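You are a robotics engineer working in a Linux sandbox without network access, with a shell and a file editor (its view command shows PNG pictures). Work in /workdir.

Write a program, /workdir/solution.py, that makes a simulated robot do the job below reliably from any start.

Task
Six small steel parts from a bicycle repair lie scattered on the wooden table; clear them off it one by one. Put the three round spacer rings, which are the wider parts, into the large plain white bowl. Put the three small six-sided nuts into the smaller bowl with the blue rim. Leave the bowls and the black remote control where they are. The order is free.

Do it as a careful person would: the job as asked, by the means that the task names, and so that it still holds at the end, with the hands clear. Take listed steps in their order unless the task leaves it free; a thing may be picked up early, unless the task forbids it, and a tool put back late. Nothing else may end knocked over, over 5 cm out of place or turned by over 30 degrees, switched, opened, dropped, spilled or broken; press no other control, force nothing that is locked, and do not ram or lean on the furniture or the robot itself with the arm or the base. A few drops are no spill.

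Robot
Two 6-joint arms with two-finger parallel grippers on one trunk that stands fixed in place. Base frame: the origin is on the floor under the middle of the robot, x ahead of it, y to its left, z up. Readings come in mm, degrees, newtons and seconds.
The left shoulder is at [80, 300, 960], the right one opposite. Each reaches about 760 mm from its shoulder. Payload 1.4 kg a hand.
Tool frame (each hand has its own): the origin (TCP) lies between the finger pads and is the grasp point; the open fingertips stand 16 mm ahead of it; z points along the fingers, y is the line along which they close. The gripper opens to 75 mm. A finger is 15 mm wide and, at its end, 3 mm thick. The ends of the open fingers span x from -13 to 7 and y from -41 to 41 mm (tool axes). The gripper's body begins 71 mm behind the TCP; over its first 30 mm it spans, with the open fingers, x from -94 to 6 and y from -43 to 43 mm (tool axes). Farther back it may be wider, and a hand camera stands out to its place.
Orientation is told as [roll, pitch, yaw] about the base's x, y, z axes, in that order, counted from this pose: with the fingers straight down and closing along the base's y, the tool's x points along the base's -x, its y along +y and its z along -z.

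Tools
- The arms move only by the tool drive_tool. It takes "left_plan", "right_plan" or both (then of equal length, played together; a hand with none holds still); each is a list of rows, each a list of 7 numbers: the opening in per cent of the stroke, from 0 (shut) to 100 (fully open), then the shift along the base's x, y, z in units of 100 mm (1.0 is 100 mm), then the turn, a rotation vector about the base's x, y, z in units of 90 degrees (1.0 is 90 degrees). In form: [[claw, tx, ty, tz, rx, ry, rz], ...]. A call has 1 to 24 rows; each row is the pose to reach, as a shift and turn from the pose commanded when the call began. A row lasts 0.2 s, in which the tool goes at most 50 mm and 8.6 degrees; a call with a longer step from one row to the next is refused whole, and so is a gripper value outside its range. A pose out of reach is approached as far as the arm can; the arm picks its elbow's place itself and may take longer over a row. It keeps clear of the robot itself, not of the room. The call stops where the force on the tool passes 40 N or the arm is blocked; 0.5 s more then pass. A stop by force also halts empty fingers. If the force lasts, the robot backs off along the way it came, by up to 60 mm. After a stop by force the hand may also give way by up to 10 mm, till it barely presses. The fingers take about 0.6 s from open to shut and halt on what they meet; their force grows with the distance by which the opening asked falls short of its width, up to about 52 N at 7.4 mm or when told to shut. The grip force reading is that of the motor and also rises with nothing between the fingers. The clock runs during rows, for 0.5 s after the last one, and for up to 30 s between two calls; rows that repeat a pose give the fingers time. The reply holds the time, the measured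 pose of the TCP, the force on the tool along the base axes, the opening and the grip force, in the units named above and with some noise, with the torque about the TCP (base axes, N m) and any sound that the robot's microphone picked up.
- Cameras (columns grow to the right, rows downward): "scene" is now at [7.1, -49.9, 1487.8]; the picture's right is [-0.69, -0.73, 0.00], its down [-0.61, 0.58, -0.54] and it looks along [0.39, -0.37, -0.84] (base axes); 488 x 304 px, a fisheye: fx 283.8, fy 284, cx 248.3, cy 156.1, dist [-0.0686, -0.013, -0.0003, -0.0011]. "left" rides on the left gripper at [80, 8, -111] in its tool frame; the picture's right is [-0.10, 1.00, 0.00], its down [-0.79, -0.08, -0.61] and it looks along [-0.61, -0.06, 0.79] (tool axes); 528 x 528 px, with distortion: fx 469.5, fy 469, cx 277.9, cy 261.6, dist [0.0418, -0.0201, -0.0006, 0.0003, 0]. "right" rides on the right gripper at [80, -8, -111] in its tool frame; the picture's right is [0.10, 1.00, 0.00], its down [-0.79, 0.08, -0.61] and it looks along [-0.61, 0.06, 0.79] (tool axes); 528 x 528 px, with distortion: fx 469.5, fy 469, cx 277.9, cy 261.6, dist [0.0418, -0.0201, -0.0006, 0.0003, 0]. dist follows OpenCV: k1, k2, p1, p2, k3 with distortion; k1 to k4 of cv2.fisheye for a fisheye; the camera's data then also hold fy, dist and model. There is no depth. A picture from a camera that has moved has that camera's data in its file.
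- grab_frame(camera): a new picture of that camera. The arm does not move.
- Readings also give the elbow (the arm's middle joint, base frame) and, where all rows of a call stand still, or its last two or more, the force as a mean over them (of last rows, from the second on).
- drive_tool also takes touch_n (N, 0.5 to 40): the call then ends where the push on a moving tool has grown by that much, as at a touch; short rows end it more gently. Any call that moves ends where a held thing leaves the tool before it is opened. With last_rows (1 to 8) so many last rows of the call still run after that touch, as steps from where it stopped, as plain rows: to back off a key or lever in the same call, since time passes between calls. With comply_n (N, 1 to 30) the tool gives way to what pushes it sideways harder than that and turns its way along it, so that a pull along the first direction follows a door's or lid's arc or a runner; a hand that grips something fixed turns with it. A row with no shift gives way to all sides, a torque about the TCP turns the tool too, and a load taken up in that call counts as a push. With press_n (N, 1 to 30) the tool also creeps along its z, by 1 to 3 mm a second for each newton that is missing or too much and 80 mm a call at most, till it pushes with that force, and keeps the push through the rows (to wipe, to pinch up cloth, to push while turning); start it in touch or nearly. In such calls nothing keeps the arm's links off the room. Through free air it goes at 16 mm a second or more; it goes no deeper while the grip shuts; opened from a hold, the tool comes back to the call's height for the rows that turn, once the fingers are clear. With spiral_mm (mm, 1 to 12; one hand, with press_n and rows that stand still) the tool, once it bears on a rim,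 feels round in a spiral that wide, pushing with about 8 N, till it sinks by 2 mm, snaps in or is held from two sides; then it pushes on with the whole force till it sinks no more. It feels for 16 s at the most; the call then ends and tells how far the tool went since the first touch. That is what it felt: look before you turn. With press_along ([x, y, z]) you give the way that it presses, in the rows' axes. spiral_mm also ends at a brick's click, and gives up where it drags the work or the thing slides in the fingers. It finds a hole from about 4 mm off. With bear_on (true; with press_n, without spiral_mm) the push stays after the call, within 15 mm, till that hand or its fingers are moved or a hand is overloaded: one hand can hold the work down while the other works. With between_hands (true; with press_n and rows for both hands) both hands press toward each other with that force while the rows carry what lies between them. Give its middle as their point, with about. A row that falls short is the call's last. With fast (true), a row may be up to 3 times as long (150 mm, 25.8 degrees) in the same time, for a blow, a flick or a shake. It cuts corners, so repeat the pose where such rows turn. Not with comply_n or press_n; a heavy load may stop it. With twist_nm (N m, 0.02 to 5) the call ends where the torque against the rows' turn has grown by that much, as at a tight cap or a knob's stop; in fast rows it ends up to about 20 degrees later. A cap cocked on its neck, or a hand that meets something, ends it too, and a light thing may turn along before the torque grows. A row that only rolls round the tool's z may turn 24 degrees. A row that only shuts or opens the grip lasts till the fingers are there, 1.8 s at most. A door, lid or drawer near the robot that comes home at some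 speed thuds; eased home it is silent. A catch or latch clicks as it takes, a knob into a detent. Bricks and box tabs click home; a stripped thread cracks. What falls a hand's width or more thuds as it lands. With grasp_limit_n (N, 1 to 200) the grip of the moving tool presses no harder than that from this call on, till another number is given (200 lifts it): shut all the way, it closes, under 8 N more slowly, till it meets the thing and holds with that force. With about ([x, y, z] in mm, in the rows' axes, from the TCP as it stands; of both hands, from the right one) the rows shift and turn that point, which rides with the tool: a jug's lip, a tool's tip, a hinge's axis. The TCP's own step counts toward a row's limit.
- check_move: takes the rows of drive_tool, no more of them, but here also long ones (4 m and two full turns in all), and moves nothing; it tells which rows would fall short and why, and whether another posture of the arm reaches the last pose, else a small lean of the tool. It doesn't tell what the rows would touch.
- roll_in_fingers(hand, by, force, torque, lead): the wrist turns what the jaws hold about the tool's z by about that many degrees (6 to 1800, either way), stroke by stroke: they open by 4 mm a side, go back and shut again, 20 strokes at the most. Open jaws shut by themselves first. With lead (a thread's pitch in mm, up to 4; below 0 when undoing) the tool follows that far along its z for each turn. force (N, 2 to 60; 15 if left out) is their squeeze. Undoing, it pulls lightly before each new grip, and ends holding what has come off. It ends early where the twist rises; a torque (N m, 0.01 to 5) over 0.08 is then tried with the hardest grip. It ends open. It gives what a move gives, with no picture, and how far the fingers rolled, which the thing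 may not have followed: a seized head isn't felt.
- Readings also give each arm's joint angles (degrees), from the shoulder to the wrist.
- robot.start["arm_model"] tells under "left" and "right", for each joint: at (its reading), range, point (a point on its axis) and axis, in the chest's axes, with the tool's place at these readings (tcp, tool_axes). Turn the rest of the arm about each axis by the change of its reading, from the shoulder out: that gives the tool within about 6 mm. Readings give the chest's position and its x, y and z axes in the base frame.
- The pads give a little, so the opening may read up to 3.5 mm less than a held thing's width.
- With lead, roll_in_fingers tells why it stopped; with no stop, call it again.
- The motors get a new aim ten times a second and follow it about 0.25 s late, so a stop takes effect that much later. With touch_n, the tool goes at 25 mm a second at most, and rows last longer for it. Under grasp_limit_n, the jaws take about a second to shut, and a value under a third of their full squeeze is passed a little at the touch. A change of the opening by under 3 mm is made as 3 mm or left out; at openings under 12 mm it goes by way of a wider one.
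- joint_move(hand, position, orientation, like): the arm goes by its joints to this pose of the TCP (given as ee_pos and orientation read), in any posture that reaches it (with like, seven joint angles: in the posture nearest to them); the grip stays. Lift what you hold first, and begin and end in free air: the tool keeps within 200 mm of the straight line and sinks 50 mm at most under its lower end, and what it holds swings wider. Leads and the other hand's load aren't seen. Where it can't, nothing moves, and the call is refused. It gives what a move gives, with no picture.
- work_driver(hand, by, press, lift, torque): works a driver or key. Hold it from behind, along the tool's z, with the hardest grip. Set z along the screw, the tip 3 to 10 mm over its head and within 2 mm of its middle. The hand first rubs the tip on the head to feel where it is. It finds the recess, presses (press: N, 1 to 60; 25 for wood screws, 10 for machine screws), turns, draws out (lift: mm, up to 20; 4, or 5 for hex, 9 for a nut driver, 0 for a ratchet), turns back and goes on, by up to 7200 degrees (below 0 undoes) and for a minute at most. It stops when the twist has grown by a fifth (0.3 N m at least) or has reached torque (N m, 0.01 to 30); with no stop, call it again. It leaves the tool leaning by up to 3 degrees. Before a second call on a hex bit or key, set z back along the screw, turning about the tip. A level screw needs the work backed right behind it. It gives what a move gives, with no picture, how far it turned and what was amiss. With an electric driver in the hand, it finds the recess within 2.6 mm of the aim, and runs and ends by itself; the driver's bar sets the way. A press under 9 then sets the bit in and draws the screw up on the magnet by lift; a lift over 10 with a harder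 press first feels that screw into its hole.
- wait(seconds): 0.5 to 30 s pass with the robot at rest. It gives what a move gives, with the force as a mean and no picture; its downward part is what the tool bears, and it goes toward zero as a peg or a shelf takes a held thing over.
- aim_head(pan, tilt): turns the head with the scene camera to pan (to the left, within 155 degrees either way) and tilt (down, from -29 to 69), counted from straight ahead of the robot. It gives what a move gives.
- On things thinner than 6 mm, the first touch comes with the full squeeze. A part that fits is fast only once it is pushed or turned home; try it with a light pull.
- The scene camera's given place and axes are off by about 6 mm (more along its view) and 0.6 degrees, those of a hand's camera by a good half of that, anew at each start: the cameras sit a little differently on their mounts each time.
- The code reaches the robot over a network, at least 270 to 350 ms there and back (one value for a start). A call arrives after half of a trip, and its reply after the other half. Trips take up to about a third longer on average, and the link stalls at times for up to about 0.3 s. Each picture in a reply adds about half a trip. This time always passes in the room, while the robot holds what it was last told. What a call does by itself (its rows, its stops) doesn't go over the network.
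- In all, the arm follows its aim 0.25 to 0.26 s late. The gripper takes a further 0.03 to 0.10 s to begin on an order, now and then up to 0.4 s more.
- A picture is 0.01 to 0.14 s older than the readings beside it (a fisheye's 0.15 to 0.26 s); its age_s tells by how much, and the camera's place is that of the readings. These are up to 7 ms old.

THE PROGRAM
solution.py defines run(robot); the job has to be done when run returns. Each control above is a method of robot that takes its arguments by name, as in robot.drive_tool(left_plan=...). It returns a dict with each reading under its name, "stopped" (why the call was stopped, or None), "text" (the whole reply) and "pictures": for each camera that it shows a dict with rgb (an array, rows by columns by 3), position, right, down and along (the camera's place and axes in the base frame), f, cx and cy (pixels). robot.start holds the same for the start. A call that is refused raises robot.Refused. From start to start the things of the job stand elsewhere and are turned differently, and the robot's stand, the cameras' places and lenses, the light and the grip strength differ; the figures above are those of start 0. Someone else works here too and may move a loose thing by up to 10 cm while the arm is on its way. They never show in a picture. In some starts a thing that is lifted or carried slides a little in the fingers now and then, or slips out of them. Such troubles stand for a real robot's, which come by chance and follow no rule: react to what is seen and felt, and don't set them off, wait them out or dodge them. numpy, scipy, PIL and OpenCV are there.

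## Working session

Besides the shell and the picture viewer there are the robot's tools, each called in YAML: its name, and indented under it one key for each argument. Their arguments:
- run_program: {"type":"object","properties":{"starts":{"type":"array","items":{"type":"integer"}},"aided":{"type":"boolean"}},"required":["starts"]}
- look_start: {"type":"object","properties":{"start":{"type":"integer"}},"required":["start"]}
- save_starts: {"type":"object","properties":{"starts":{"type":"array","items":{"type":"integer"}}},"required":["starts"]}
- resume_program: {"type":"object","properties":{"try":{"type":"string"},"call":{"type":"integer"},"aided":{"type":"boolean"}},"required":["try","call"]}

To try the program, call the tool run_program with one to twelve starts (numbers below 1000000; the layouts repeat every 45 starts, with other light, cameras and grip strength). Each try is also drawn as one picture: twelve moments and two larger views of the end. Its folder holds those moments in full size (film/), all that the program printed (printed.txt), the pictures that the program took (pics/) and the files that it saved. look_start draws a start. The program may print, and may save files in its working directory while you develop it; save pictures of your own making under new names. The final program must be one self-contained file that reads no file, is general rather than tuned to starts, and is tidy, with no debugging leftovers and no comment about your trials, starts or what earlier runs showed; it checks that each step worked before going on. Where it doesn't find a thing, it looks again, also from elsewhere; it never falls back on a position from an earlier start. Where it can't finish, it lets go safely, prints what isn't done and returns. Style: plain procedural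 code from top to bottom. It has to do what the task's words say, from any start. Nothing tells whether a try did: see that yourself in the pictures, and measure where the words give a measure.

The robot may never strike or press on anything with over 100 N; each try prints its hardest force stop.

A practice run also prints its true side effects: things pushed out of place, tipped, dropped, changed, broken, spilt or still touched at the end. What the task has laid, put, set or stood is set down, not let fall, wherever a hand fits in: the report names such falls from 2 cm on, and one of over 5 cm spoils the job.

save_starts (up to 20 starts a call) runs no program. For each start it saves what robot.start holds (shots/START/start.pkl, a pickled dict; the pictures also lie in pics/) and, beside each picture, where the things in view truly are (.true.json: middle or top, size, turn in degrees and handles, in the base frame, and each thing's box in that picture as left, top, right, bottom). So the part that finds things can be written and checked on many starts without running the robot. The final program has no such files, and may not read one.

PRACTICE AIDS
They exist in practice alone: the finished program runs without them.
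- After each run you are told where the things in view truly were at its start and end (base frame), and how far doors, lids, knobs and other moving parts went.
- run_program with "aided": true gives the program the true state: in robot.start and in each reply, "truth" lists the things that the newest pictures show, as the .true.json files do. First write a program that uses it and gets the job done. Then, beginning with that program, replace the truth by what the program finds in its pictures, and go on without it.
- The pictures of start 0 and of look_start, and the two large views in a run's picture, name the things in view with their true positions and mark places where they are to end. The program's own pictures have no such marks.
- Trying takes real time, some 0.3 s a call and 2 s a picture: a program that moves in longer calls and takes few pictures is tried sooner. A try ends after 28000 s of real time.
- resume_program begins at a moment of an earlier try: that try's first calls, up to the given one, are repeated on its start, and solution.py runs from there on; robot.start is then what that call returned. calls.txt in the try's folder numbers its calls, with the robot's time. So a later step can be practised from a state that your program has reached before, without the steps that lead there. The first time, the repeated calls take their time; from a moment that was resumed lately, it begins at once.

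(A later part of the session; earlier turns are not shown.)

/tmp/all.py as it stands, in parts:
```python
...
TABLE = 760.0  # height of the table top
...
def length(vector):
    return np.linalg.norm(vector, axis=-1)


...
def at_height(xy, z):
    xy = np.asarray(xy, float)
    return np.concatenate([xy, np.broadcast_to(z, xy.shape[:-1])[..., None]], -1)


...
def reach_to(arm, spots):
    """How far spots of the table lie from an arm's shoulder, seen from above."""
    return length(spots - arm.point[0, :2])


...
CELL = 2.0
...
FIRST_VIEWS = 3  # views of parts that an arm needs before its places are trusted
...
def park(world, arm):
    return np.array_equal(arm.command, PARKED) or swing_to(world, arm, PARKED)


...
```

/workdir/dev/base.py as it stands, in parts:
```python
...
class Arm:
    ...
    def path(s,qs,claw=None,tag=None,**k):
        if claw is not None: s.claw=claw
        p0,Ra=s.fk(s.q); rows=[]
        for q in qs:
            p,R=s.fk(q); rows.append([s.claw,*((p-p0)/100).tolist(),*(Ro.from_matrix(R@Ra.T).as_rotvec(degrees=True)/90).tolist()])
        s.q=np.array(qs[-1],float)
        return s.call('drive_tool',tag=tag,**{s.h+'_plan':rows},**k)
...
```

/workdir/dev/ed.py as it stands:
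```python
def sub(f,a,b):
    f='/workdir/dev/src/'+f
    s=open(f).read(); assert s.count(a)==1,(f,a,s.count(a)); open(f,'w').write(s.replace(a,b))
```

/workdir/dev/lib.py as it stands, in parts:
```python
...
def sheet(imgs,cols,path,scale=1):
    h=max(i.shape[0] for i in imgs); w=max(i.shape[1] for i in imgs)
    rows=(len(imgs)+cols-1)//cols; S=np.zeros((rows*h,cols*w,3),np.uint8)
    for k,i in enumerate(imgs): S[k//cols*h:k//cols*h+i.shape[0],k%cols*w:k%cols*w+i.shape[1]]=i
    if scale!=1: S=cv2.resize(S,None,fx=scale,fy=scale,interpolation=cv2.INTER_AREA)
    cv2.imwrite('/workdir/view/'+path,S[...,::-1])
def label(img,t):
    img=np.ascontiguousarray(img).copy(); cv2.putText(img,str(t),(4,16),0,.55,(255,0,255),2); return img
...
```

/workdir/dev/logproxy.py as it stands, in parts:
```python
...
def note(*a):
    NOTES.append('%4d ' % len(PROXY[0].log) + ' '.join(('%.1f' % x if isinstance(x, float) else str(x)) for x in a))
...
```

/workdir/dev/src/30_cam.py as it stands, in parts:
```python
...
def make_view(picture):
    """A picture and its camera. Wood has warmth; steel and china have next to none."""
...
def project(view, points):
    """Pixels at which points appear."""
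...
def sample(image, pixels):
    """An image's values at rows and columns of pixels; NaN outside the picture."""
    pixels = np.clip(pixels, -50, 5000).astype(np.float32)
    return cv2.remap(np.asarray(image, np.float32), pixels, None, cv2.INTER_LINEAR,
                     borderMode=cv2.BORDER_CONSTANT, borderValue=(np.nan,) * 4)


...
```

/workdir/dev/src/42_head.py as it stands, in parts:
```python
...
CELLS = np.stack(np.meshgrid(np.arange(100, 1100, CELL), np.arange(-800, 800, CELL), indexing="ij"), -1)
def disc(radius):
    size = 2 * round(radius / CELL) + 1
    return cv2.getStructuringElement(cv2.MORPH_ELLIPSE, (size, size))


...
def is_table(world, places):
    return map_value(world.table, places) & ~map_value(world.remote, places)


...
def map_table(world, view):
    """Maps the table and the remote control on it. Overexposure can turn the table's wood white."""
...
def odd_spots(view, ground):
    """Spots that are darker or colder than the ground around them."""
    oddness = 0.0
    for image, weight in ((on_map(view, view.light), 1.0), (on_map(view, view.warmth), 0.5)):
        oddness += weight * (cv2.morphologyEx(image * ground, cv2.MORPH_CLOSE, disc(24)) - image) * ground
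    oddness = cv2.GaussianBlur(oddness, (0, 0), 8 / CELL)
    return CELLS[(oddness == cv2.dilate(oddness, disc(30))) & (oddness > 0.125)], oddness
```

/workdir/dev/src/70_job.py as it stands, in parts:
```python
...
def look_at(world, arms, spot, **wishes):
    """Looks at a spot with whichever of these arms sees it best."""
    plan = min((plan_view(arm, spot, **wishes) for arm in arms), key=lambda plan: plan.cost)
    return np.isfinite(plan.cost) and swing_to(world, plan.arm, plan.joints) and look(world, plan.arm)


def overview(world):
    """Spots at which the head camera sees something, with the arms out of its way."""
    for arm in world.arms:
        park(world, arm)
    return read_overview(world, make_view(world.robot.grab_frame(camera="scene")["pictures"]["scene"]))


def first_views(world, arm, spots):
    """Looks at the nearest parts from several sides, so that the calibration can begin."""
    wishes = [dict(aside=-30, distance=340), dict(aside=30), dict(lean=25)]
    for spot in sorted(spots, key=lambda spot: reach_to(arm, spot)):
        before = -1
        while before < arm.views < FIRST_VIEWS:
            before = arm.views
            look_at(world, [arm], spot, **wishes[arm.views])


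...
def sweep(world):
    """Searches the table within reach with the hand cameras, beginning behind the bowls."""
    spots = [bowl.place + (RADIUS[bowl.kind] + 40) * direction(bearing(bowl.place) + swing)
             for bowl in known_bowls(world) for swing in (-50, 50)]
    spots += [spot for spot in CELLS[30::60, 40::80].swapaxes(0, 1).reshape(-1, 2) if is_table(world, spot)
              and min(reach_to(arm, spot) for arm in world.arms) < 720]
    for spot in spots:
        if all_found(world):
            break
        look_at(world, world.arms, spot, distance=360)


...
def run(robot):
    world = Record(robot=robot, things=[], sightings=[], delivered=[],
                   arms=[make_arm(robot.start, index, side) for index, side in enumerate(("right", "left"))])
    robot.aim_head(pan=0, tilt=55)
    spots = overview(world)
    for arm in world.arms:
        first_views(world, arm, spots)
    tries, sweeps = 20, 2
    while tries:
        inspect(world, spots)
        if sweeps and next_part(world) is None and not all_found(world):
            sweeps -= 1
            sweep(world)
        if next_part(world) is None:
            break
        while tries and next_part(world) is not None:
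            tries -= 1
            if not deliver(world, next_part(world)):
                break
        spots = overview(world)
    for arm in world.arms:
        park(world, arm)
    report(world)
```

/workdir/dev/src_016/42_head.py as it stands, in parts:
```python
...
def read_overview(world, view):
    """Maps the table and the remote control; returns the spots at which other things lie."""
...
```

```bash
cd /workdir; cat dev/src/60_plan.py dev/logproxy.py dev/build.sh dev/t_burn.py dev/t_cache.py; ls dev/cache | head -50; ls runs
```

```text
# ---------------------------------------------------------------- planning

LET_GO = 8.0  # how much wider than a part the fingers open to release it
HIGHEST_RELEASE = 60.0  # of a part's middle over the table; from there it falls just under 50 mm into a bowl


def hand_points(arm, opening):
    """Points on the underside of fingers, gripper body, camera and wrist, in the tool's axes."""
    points = []
    for back in range(0, 70, 4):
        web = np.interp(back, [0, 16, 26, 36, 46, 54], [-4, -16, -27, -42, -64, -92])
        outer = opening / 2 + 3 + 0.3 * back
        points += [(x, side * outer, TIP[2] - back)
                   for x in np.linspace(web, TIP[0], 3 + int(-web / 8)) for side in (-1, 1)]
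    across = np.linspace(-1, 1, 11) * max(43, opening / 2 + 26)
    points += [(x, y, -54) for x in np.linspace(-94, 6, 11) for y in across]
    points += [(6, y, z) for z in (-64, -74, -84) for y in across]
    points += [(x, arm.camera_place[1] + y, z) for x in np.linspace(6, 97, 11) for y in (-15, 0, 15)
               for z in (-102, -131)]
    points += [(0, y, z) for y in (-35, 0, 35) for z in range(-140, -220, -12)]
    return np.array(points)


def part_points(kind, grasp_axes):
    """Points on a held part, in the tool's axes, with its middle first."""
    edge = RADIUS[kind] * direction(np.arange(0, 360, 30))
    level = np.vstack([[0, 0, HEIGHT[kind] / 2], at_height(edge, 0.0), at_height(edge, HEIGHT[kind])])
    return (level - grip_place(np.zeros(2), grasp_axes) + [0, 0, TABLE]) @ grasp_axes


def grip_place(spot, axes):
    """The tool's place with the pads at a spot and the fingertips on the table."""
    return at_height(spot - (axes @ PAD)[..., :2], TABLE - (axes @ TIP)[..., 2])


def relief(world, without=None):
    """Height of the things over the table, for each cell of the map."""
    heights = np.where(world.remote, REMOTE_HEIGHT, 0.0)
    for thing in known_bowls(world) + on_table(world, *PARTS):
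        radii, tops = PROFILE[thing.kind]
        filling = max([HEIGHT[kind] for kind in world.delivered if BOWL_FOR[kind] == thing.kind], default=0)
        if thing is not without:
            tops = np.maximum(tops, tops[0] + filling)
            heights = np.maximum(heights, np.interp(length(CELLS - thing.place), radii, tops, right=0))
    return heights.astype(np.float32)


def lowest_height(heights, margin, xy, axes, points):
    """How low the tool may come straight down, keeping a margin from the things."""
    widened = cv2.dilate(heights, disc(margin))
    widened += 0.5 * margin * (widened > 0)
    turned = points @ axes.swapaxes(-1, -2)
    return TABLE + (map_value(widened, turned[..., :2] + xy[..., None, :]) - turned[..., 2]).max(-1)


def posture_cost(joints):
    """The arms avoid a stretched elbow, and swinging out into the unknown room beside the table."""
    return np.maximum(BENT + 8 - joints[:, ELBOW], 0) + np.maximum(PARKED[0] - joints[:, 0], 0)


def plan_view(arm, spot, height=0.0, aside=0.0, lean=0.0, distance=300.0):
    """A posture from which the hand camera sees a spot, in the part of the picture that the fingers leave free."""
    swing, tilt, farther = combinations(range(-45, 46, 15), range(-10, 51, 5), (0, 40, 80, 130))
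    axes = tool_axes(heading_to(arm, spot) + swing, tilt)
    line = axes @ arm.camera_axes @ [0, -0.31, 0.95]
    place = at_height(spot, TABLE + height) - (distance + farther)[:, None] * line - axes @ arm.camera_place
    joints, miss = joints_for(arm, place, axes)
    cost = np.abs(tilt - lean) + np.abs(swing - aside) / 2 + farther / 5 + posture_cost(joints)
    cost[(miss > 1) | (place[:, 2] < TRAVEL_HEIGHT) | (reach_to(arm, place[:, :2]) < 170)] = np.inf
    best = cost.argmin()
    return Record(cost=cost[best], arm=arm, joints=joints[best], place=place[best], axes=axes[best])


def plan_grasp(world, arm, part):
    """The best way to take a part: within reach, clear of its neighbours, a nut by its flats."""
    swing, tilt = combinations(range(-90, 91, 5), [*range(0, 45, 5), *range(44, 53, 2)])
    heading = heading_to(arm, part.place) + swing
    axes = tool_axes(heading, tilt)
    place = grip_place(part.place, axes)
    joints, miss = joints_for(arm, place, axes, elbow=STRETCHED)
    cost = np.abs(tilt - 12) / 2 + np.abs(swing) / 8 + posture_cost(joints) + np.where(miss > 3, np.inf, 20 * miss)
    if part.kind == "nut":
        cost += np.abs((heading - part.yaw) % 60 - 30) / 4
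    heights, best = relief(world, without=part), Record(cost=np.inf)
    for margin, spare, penalty in ((10, 24, 0), (6, 18, 12), (4, 12, 30), (2, 8, 60)):
        opening = WIDTH[part.kind] + spare
        free = lowest_height(heights, margin, place[:, :2], axes, hand_points(arm, opening)) < place[:, 2] + 0.5
        total = np.where(free, cost + penalty, np.inf)
        if total.min() < best.cost:
            best = Record(cost=total.min(), axes=axes[total.argmin()], opening=opening)
    return best


def plan_release(world, arm, kind, grasp_axes, middle, spread, wish=0.0):
    """The pose within reach that brings a held part lowest, within some spread around a place."""
    ticks = np.linspace(-spread, spread, 7)
    swing, tilt, *shift = combinations(range(-45, 46, 15), [*range(0, 48, 4), *range(48, 76, 2)], ticks, ticks)
    shift = np.stack(shift, -1)
    swing, tilt, shift = (values[length(shift) < 1.06 * spread] for values in (swing, tilt, shift))
    axes = tool_axes(heading_to(arm, middle) + swing, tilt)
    held = part_points(kind, grasp_axes)
    xy = middle + shift - (axes @ held[0])[:, :2]
    points = np.vstack([held, hand_points(arm, WIDTH[kind] + LET_GO)])
    for margin in (5, 2):
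        place = at_height(xy, lowest_height(relief(world), margin, xy, axes, points))
        over_table = place[:, 2] + (axes @ held[0])[:, 2] - TABLE
        joints, miss = joints_for(arm, place, axes, elbow=STRETCHED)
        cost = over_table + np.abs(tilt - 12) / 20 + np.abs(swing) / 30 + length(shift - wish) / 4
        cost += posture_cost(joints) / 3 + 2 * np.maximum(over_table - 42, 0)
        cost[(miss > 0.3) | (over_table > HIGHEST_RELEASE - 3)] = np.inf
        best = cost.argmin()
        if np.isfinite(cost[best]) and over_table[best] < HIGHEST_RELEASE - 12:
            break
    return Record(cost=cost[best], place=place[best], axes=axes[best], tilt=tilt[best], over_table=over_table[best])


def plan_drop_off(world, arm, kind, grasp_axes):
    """The release of a part in its bowl; each part of a kind gets its own third of the floor."""
    bowl = bowl_for(world, kind)
    beside = RADIUS[kind] * direction(120.0 * world.delivered.count(kind))
    return plan_release(world, arm, kind, grasp_axes, bowl.place, RADIUS[bowl.kind] - RADIUS[kind] - 14, beside)


def meeting_spot(world):
    """A free piece of table that both arms reach."""
    free = cv2.erode((world.table & (relief(world) == 0)).astype(np.uint8), disc(70), borderValue=0) > 0
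    farther = np.maximum(*(reach_to(arm, CELLS) for arm in world.arms))
    return CELLS.reshape(-1, 2)[np.where(free, farther, np.inf).argmin()]


def plan_route(world, arm, kind, start, end):
    """Corners of a way between two places that does not lead over the wrong bowl."""
    way = end - start
    aside = direction(bearing(way) + 90)
    for bowl in known_bowls(world):
        share = (bowl.place - start) @ way / (way @ way + 1e-9)
        berth = RADIUS[bowl.kind] + 50
        if bowl.kind != BOWL_FOR[kind] and 0 < share < 1 and abs((bowl.place - start) @ aside) < berth - 10:
            corners = [bowl.place + berth * aside, bowl.place - berth * aside]
            corners = [corner for corner in corners if reach_to(arm, corner) < reach_to(arm, end) + 30]
            corners.sort(key=lambda corner: length(corner - start) + length(end - corner))
            return [start, *corners[:1], end]
    return [start, end]


def bowl_for(world, kind):
    """The bowl for a kind of part, where it was last seen."""
    return next((thing for thing in world.things[::-1] if thing.kind == BOWL_FOR[kind]), None)


def known_bowls(world):
    return [bowl for bowl in (bowl_for(world, kind) for kind in PARTS) if bowl is not None]


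# ================= DEV ONLY =================
import pickle, time, traceback
NOTES = []
PROXY = []
def note(*a):
    NOTES.append('%4d ' % len(PROXY[0].log) + ' '.join(('%.1f' % x if isinstance(x, float) else str(x)) for x in a))
def R2(axes):
    return 'head %.0f tilt %.0f' % (bearing(axes[:, 1]) - 90, np.degrees(np.arccos(min(1, -axes[2, 2]))))
class Proxy:
    def __init__(s, robot):
        s.r = robot; s.start = robot.start; s.Refused = robot.Refused; s.log = []; s.last = robot.start; s.world = None
    def __getattr__(s, name):
        def call(**k):
            if len(s.log) > 520: raise RuntimeError('too many calls')
            try:
                r = getattr(s.r, name)(**k)
            except s.r.Refused as e:
                note('REFUSED', name, str(e)[:300]); s.log.append(dict(name=name, k=k, refused=str(e))); raise
            if 'clock' in r: s.last = r
            s.log.append(dict(name=name, k=k, r=r, last={a: b for a, b in s.last.items() if a not in ('pictures', 'truth', 'text', 'arm_model')}))
            if r.get('stopped'): note('STOPPED', name, r['stopped'])
            return r
        return call
_look = look
def look(world, arm):
    n = len(world.things); was = [t for t in world.things if t.present]
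    view = _look(world, arm)
    PROXY[0].log[-1]['state'] = dict(errors=arm.errors, things=[(t.kind, t.index, t.place, t.present, t.seen_in is view) for t in world.things], command=arm.command, joints=view.joints)
    note('look', arm.side, 'seen', [t.kind[0] + str(t.index) for t in world.things if t.seen_in is view],
         *['NEW %s%d %s' % (t.kind[0], t.index, t.place) for t in world.things[n:]],
         *['GONE %s%d' % (t.kind[0], t.index) for t in was if not t.present])
    return view
_run = run
def run(robot):
    np.set_printoptions(precision=1, suppress=True, linewidth=200, legacy='1.25')
    p = Proxy(robot); PROXY.append(p); PROXY[0] = p; NOTES.clear(); t = time.process_time()
    try: _run(p)
    except Exception: print(traceback.format_exc())
    finally:
        note('cpu', time.process_time() - t)
        pickle.dump((robot.start, p.log), open('log.pkl', 'wb')); open('notes.txt', 'w').write('\n'.join(NOTES) + '\n')

def PEEK(arm, kind):
    p = PROXY[0]
    if 'truth' not in p.start or true_pose(arm, arm.joints)[0][2] < TABLE + 28: return ''
    tr = p.r.grab_frame(camera=arm.side).get('truth', [])
    place, axes = true_pose(arm, arm.joints); pad = place + axes @ PAD
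    c = [np.array(t['centre']) for t in tr if t['name'] in ('stem spacer', 'axle nut')]
    return 'pad %s true %s' % (pad, min(c, key=lambda c: length(c - pad))) if c else ''

_pick = pick
def pick(world, arm, part):
    g = _pick(world, arm, part)
    note('pick', arm.side, part.kind, part.index, part.place, 'OK' if g else 'FAILED', 'present', part.present, 'width', arm.width, 'elbow', arm.joints[2],
         *(['cost', g.cost, 'open', g.opening, R2(g.axes)] if g else []))
    return g
_settle = settle
def settle(world, arm, place, axes, tolerance):
    m = _settle(world, arm, place, axes, tolerance)
    if tolerance > 2: note('  settle missing', m, 'width', arm.width)
    return m
_set_down = set_down
def set_down(world, arm, kind, release):
    r = _set_down(world, arm, kind, release)
    note('release', 'OK' if r else 'FAILED', release.over_table, R2(release.axes), release.place)
    return r
_bring = bring
def bring(world, arm, part, grasp):
    r = _bring(world, arm, part, grasp)
    if not r: note('BRING FAILED', part.kind, 'width', arm.width, true_pose(arm, arm.joints)[0])
    return r
_sweep = sweep
def sweep(world):
    note('SWEEP'); _sweep(world)
_overview = overview
def overview(world):
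    s = _overview(world); note('overview', s.tolist()); return s
_choose_arm = choose_arm
def choose_arm(world, part):
    a = _choose_arm(world, part)
    if a is None: note('NO ARM', part.kind, part.index, part.place)
    return a
cd /workdir/dev; cat src/*.py logproxy.py > ../solution.py; python3 -m py_compile ../solution.py && wc -l ../solution.py
from lib import *
ns={}; exec(''.join(open(f).read() for f in sorted(glob.glob('/workdir/dev/src_016/*.py'))),ns)
def burnt(p,gain):
    q=dict(p); q['rgb']=np.clip(((p['rgb']/255.)**2.2*gain)**(1/2.2)*255,0,255).round().astype(np.uint8); return q
P=pickle.load(open('/tmp/overviews.pkl','rb')); ims=[]
for n,p in P:
    w0=Record(); s0=ns['read_overview'](w0,ns['make_view'](p)); out=[]
    for g in (0.5,1,2,3,5):
        w=Record(); v=make_view(burnt(p,g)); ground=map_table(w,v); s,o=odd_spots(v,ground)
        out.append('+%3d -%3d rem %3d sp %2d p50/90 %.3f %.3f'%((w.table&~w0.table).sum()/250,(w0.table&~w.table).sum()/250,w.remote.sum()/25,len(s),*np.percentile(o[ground],[50,90])) if ground.any() else 'NONE')
        if (n=='205' and g==1) or (n in('177','212','151') and g in(2,3,5)) or (n in ('139','195') and g==1):
            im=np.nan_to_num(sample(burnt(p,g)['rgb'],project(v,at_height(CELLS,TABLE+5)))).astype(np.uint8)
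            cv2.drawContours(im,cv2.findContours((w.table&~w.remote).astype(np.uint8),cv2.RETR_LIST,1)[0],-1,(0,160,0),2)
            for x in s: cv2.circle(im,tuple(((x-CELLS[0,0])/CELL)[::-1].astype(int)),14,(255,0,0),2)
            ims.append(label(im[::-1,::-1],n+' x%g'%g))
    print(n,len(s0),' | '.join(out))
    if n=='205':
        v=make_view(p); s,o=odd_spots(v,map_table(w,v)); pk=(o==cv2.dilate(o,disc(30)))&(o>0.01); print([(c.tolist(),round(float(x),3)) for c,x in zip(CELLS[pk],o[pk])])
sheet(ims,3,'show.png',0.55)
from lib import *
import lib
from multiprocessing import Pool
def replay(a):
    n,st,L=a
    arms=[make_arm(st,i,s) for i,s in enumerate(('right','left'))]
    w=Record(robot=Record(),arms=arms,things=[],sightings=[],delivered=[])
    MS=lib.make_sighting; cur=[0]
    def ms(arm,view,*args):
        s=MS(arm,view,*args); s.args=args; s.joints=view.joints; s.call=cur[0]; return s
    lib.make_sighting=ms; shuts=[]
    for i,c,p,e in frames(L):
        if c=='scene': read_overview(w,make_view(p)); continue
        arm=arms[c=='left']; cur[0]=i+1
        w.robot.wait=lambda seconds:e['last']; w.robot.grab_frame=lambda camera:e['r']
        claw=[x['k'][c+'_plan'][-1][0] for x in L[:i] if x['name']=='drive_tool' and c+'_plan' in x['k']]
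        arm.opening=0 if claw and claw[-1]==0 else 50
        view=look(w,arm)
        nxt=L[i+1] if i+1<len(L) else dict(name='')
        pl,ax=true_pose(arm,view.joints)
        if arm.opening and (pl+ax@TIP)[2]<TABLE+7:
            shut=nxt['name']=='drive_tool' and nxt['k'][c+'_plan'][0][0]==0
            shuts.append(dict(call=i+1,arm=arm.index,joints=view.joints,command=e['state']['command'],shut=shut))
    lib.make_sighting=MS
    S=[dict(arm=s.arm.index,thing=None if s.thing is None else s.thing.index,joints=s.joints,args=s.args,call=s.call,kind=s.thing.kind if s.thing else 'tip') for s in w.sightings]
    st2={k:v for k,v in st.items()}
    pickle.dump((st2,S,shuts),open('/workdir/dev/cache/%s.pkl'%n,'wb')); return n
if __name__=='__main__':
    os.makedirs('cache',exist_ok=True)
    for n in Pool(2).imap(replay,(x for p in sys.argv[1:] for x in logs(p)),1): print(n,flush=True)
014_start135.pkl
014_start140.pkl
014_start144.pkl
014_start151.pkl
014_start159.pkl
015_start162.pkl
015_start165.pkl
015_start169.pkl
016_start170.pkl
016_start183.pkl
016_start192.pkl
016_start195.pkl
004_start0
005_start0
005_start14
005_start17
005_start26
006_start18
006_start38
006_start44
006_start8
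007_start21
008_start10
008_start12
008_start19
008_start22
008_start25
008_start26
008_start29
008_start3
008_start36
008_start37
008_start39
008_start6
009_start25
009_start36
010_start25
010_start36
011_start36
012_start22
012_start25
012_start3
012_start6
013_start15
013_start18
013_start25
013_start3
013_start32
013_start7
014_start135
014_start136
014_start137
014_start139
014_start140
014_start144
014_start146
014_start148
014_start151
014_start155
014_start158
014_start159
015_start162
015_start163
015_start165
015_start166
015_start168
015_start169
016_start170
016_start175
016_start176
016_start177
016_start178
016_start183
016_start192
016_start195
016_start198
016_start199
016_start205
016_start212
017_start205
```

```bash
cd /workdir/dev; export OMP_NUM_THREADS=1 OPENBLAS_NUM_THREADS=1; cat ed.py; cat > /tmp/e1.py <<'EOF'
import sys; sys.path.insert(0,'/workdir/dev')
from ed import sub
sub('src/42_head.py','''    """Spots that are darker or colder than the ground around them."""''','''    """Spots that are darker or colder than the ground around them, by more than the wood's grain is."""''')
sub('src/42_head.py','''    return CELLS[(oddness == cv2.dilate(oddness, disc(30))) & (oddness > 0.125)], oddness''',
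'''    least = min(0.015 + 2 * np.percentile(oddness[ground], 90), 0.125)
    return list(CELLS[(oddness == cv2.dilate(oddness, disc(30))) & (oddness > least)])''')
sub('src/70_job.py','''    for arm in world.arms:
        park(world, arm)
    return read_overview(world, make_view(world.robot.grab_frame(camera="scene")["pictures"]["scene"]))
''','''    for tilt in (55, 45, 62):
        world.robot.aim_head(pan=0, tilt=tilt)
        for arm in world.arms:
            park(world, arm)
        world.robot.wait(seconds=0.5)
        view = make_view(world.robot.grab_frame(camera="scene")["pictures"]["scene"])
        ground = map_table(world, view)
        if ground.any():
            return odd_spots(view, ground)
    return []


def grid_spots(world):
    """A coarse grid over the table, as far as it is within reach."""
    return [spot for spot in CELLS[30::60, 40::80].swapaxes(0, 1).reshape(-1, 2)
            if is_table(world, spot) and min(reach_to(arm, spot) for arm in world.arms) < 720]
''')
sub('src/70_job.py','''    for spot in sorted(spots, key=lambda spot: reach_to(arm, spot)):
        before = -1
        while before < arm.views < FIRST_VIEWS:
            before = arm.views
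            look_at(world, [arm], spot, **wishes[arm.views])
''','''    for group in (spots, grid_spots(world)):
        for spot in sorted(group, key=lambda spot: reach_to(arm, spot)):
            before = -1
            while before < arm.views < FIRST_VIEWS:
                before = arm.views
                look_at(world, [arm], spot, **wishes[arm.views])
''')
sub('src/70_job.py','''    spots += [spot for spot in CELLS[30::60, 40::80].swapaxes(0, 1).reshape(-1, 2) if is_table(world, spot)
              and min(reach_to(arm, spot) for arm in world.arms) < 720]
    for spot in spots:
''','''    for spot in spots + grid_spots(world):
''')
sub('src/70_job.py','''    robot.aim_head(pan=0, tilt=55)
''','')
sub('logproxy.py',"note('overview', s.tolist())","note('overview', [x.tolist() for x in s])")
EOF
python3 /tmp/e1.py; sh build.sh; cat lib.py; ls -la /tmp/overviews.pkl
```

```text
def sub(f,a,b):
    f='/workdir/dev/src/'+f
    s=open(f).read(); assert s.count(a)==1,(f,a,s.count(a)); open(f,'w').write(s.replace(a,b))
1177 ../solution.py
import glob,pickle,json,sys,os,time
exec(compile(''.join(open(f).read() for f in sorted(glob.glob('/workdir/dev/src/*.py'))),'/tmp/all.py','exec'))
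open('/tmp/all.py','w').write(''.join(open(f).read() for f in sorted(glob.glob('/workdir/dev/src/*.py'))))
np.set_printoptions(precision=1,suppress=True,linewidth=200)
NAME={'stem spacer':'ring','axle nut':'nut','cereal bowl':'white bowl','prep bowl':'blue bowl','television remote':'remote'}
def logs(pat):
    for d in sorted(glob.glob('/workdir/runs/'+pat)):
        if os.path.exists(d+'/log.pkl'):
            st,L=pickle.load(open(d+'/log.pkl','rb')); yield d.split('/')[-1],st,L
def frames(L,cam=None):
    for i,e in enumerate(L):
        if e['name']=='grab_frame' and 'r' in e:
            for c,p in e['r']['pictures'].items():
                if cam is None or (cam=='hand' and c!='scene') or c==cam: yield i,c,p,e
def sheet(imgs,cols,path,scale=1):
    h=max(i.shape[0] for i in imgs); w=max(i.shape[1] for i in imgs)
    rows=(len(imgs)+cols-1)//cols; S=np.zeros((rows*h,cols*w,3),np.uint8)
    for k,i in enumerate(imgs): S[k//cols*h:k//cols*h+i.shape[0],k%cols*w:k%cols*w+i.shape[1]]=i
    if scale!=1: S=cv2.resize(S,None,fx=scale,fy=scale,interpolation=cv2.INTER_AREA)
    cv2.imwrite('/workdir/view/'+path,S[...,::-1])
def label(img,t):
    img=np.ascontiguousarray(img).copy(); cv2.putText(img,str(t),(4,16),0,.55,(255,0,255),2); return img
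COL={'ring':(0,200,0),'nut':(255,0,0),'white bowl':(0,200,255),'blue bowl':(255,0,255)}
def draw(img,v,f,text=True,k=1):
    px=project(v,at_height(f.place+f.size*outline(f.kind,f.yaw,36),TABLE+HEIGHT[f.kind]))*k+(k-1)/2
    cv2.polylines(img,[np.round(np.clip(px,-2000,2000)*16).astype(np.int32)],True,COL[f.kind],1,cv2.LINE_AA,4)
    if text:
        c=np.clip(px.mean(0),10,500*k)+[12,{'ring':-8,'nut':14}.get(f.kind,0)]
        cv2.putText(img,'%.2f/%.2f'%(f.score,f.size),tuple(c.astype(int)),0,.5,COL[f.kind],2)
-rw-r--r-- 1 agent agent 10694660 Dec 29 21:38 /tmp/overviews.pklTraceback (most recent call last):
  File "/tmp/e1.py", line 3, in <module>
    sub('src/42_head.py','''    """Spots that are darker or colder than the ground around them."""''','''    """Spots that are darker or colder than the ground around them, by more than the wood's grain is."""''')
    ~~~^^^^^^^^^^^^^^^^^^^^^^^^^^^^^^^^^^^^^^^^^^^^^^^^^^^^^^^^^^^^^^^^^^^^^^^^^^^^^^^^^^^^^^^^^^^^^^^^^^^^^^^^^^^^^^^^^^^^^^^^^^^^^^^^^^^^^^^^^^^^^^^^^^^^^^^^^^^^^^^^^^^^^^^^^^^^^^^^^^^^^^^^^^^^^^^^^^^^^^^^^^^^^^
  File "/workdir/dev/ed.py", line 3, in sub
    s=open(f).read(); assert s.count(a)==1,(f,a,s.count(a)); open(f,'w').write(s.replace(a,b))
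      ~~~~^^^
FileNotFoundError: [Errno 2] No such file or directory: '/workdir/dev/src/src/42_head.py'
```

```bash
cd /workdir/dev; export OMP_NUM_THREADS=1 OPENBLAS_NUM_THREADS=1; sed -i "s#sub('src/#sub('#; s#sub('logproxy.py'#sub('../logproxy.py'#" /tmp/e1.py; python3 /tmp/e1.py; sh build.sh
cat > t_burn.py <<'EOF'
from lib import *
ns={}; exec(''.join(open(f).read() for f in sorted(glob.glob('/workdir/dev/src_016/*.py'))),ns)
def burnt(p,gain):
    q=dict(p); q['rgb']=np.clip(((p['rgb']/255.)**2.2*gain)**(1/2.2)*255,0,255).round().astype(np.uint8); return q
P=pickle.load(open('/tmp/overviews.pkl','rb')); ims=[]
for n,p in P:
    w0=Record(); s0=ns['read_overview'](w0,ns['make_view'](p)); out=[]
    for g in (0.5,1,2,3,5):
        w=Record(); v=make_view(burnt(p,g)); ground=map_table(w,v)
        if not ground.any(): out.append('NONE'); continue
        s=odd_spots(v,ground)
        lost=sum(min([length(a-b) for b in s],default=1e9)>25 for a in s0)
        out.append('rem %3d sp %2d lost %d'%(w.remote.sum()/25,len(s),lost))
        if (n=='205' and g==1) or (n in('177','212','151') and g in(2,3,5)) or (n in ('139','195') and g==1):
            im=np.nan_to_num(sample(burnt(p,g)['rgb'],project(v,at_height(CELLS,TABLE+5)))).astype(np.uint8)
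            cv2.drawContours(im,cv2.findContours((w.table&~w.remote).astype(np.uint8),cv2.RETR_LIST,1)[0],-1,(0,160,0),2)
            for x in s: cv2.circle(im,tuple(((x-CELLS[0,0])/CELL)[::-1].astype(int)),14,(255,0,0),2)
            ims.append(label(im[::-1,::-1],n+' x%g'%g))
    print(n,len(s0),' | '.join(out))
sheet(ims,3,'show.png',0.55)
EOF
python3 t_burn.py
```

```text
1189 ../solution.py
135 8 rem 149 sp  8 lost 0 | rem 149 sp  8 lost 0 | rem 130 sp  7 lost 1 | rem   0 sp 10 lost 0 | rem   0 sp 21 lost 6
136 8 rem 155 sp  8 lost 0 | rem 155 sp  8 lost 0 | rem 142 sp  8 lost 0 | rem 132 sp  8 lost 1 | rem   0 sp  9 lost 2
137 10 rem 154 sp  8 lost 2 | rem 154 sp  9 lost 1 | rem 144 sp  8 lost 2 | rem 137 sp  7 lost 3 | rem 127 sp  9 lost 1
139 9 rem 166 sp  9 lost 0 | rem 166 sp  9 lost 0 | rem 159 sp  8 lost 2 | rem 155 sp  8 lost 1 | rem 147 sp  8 lost 1
140 9 rem 150 sp  9 lost 0 | rem 150 sp  9 lost 0 | rem 139 sp  9 lost 0 | rem 125 sp  9 lost 0 | rem   0 sp 10 lost 0
144 8 rem 160 sp  8 lost 0 | rem 160 sp  8 lost 0 | rem 150 sp  7 lost 2 | rem 141 sp  8 lost 2 | rem 128 sp 14 lost 2
146 9 rem 154 sp  9 lost 0 | rem 154 sp  9 lost 0 | rem 138 sp  9 lost 0 | rem 120 sp 10 lost 1 | rem   0 sp  8 lost 2
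148 8 rem 154 sp  8 lost 0 | rem 154 sp  8 lost 0 | rem 142 sp  7 lost 2 | rem 131 sp  9 lost 1 | rem   0 sp  9 lost 5
151 8 rem 164 sp  8 lost 0 | rem 164 sp  8 lost 0 | rem 151 sp  8 lost 3 | rem 142 sp 13 lost 4 | rem 114 sp 17 lost 6
155 9 rem 152 sp  9 lost 0 | rem 152 sp  9 lost 0 | rem 133 sp  6 lost 3 | rem   0 sp  8 lost 2 | rem   0 sp  9 lost 2
158 9 rem 149 sp  9 lost 0 | rem 149 sp  9 lost 0 | rem 139 sp  6 lost 3 | rem 128 sp  8 lost 1 | rem   0 sp 10 lost 5
159 8 rem 158 sp  8 lost 0 | rem 158 sp  8 lost 0 | rem 152 sp  8 lost 0 | rem 141 sp  8 lost 0 | rem   0 sp 11 lost 5
170 9 rem 153 sp  8 lost 1 | rem 153 sp  8 lost 1 | rem 140 sp  5 lost 4 | rem 130 sp  9 lost 2 | rem   0 sp 13 lost 4
175 17 rem 154 sp 17 lost 0 | rem 154 sp 17 lost 0 | rem 140 sp 17 lost 0 | rem 113 sp 17 lost 2 | rem   0 sp 23 lost 3
176 10 rem 155 sp  9 lost 1 | rem 155 sp  9 lost 1 | rem 144 sp  8 lost 2 | rem 137 sp  9 lost 1 | rem   0 sp 16 lost 6
177 9 rem 151 sp  9 lost 0 | rem 151 sp  9 lost 0 | rem 139 sp  7 lost 2 | rem 131 sp  6 lost 4 | rem 118 sp 16 lost 5
178 11 rem 150 sp  9 lost 2 | rem 150 sp 10 lost 1 | rem 142 sp  9 lost 2 | rem 135 sp 10 lost 1 | rem 106 sp 13 lost 2
183 8 rem 143 sp  8 lost 0 | rem 143 sp  8 lost 0 | rem 128 sp  7 lost 1 | rem 113 sp 10 lost 0 | rem   0 sp  8 lost 6
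192 9 rem 163 sp  9 lost 0 | rem 163 sp  9 lost 0 | rem 153 sp 10 lost 1 | rem 148 sp  9 lost 1 | rem 134 sp 12 lost 4
195 9 rem 167 sp  9 lost 0 | rem 167 sp  9 lost 0 | rem 158 sp  8 lost 1 | rem 147 sp  9 lost 1 | rem   0 sp 13 lost 1
198 9 rem 164 sp  9 lost 0 | rem 164 sp  9 lost 0 | rem 164 sp  9 lost 0 | rem 158 sp  7 lost 2 | rem 151 sp  8 lost 2
199 8 rem 161 sp  9 lost 0 | rem 161 sp  9 lost 0 | rem 150 sp  9 lost 0 | rem 143 sp  9 lost 0 | rem   0 sp 15 lost 0
205 0 NONE | rem 118 sp 10 lost 0 | rem   0 sp  7 lost 0 | rem   0 sp  8 lost 0 | rem 258 sp 31 lost 0
212 9 rem 147 sp  9 lost 0 | rem 146 sp  9 lost 0 | rem 131 sp  9 lost 0 | rem 115 sp 10 lost 0 | rem   0 sp 13 lost 7
```

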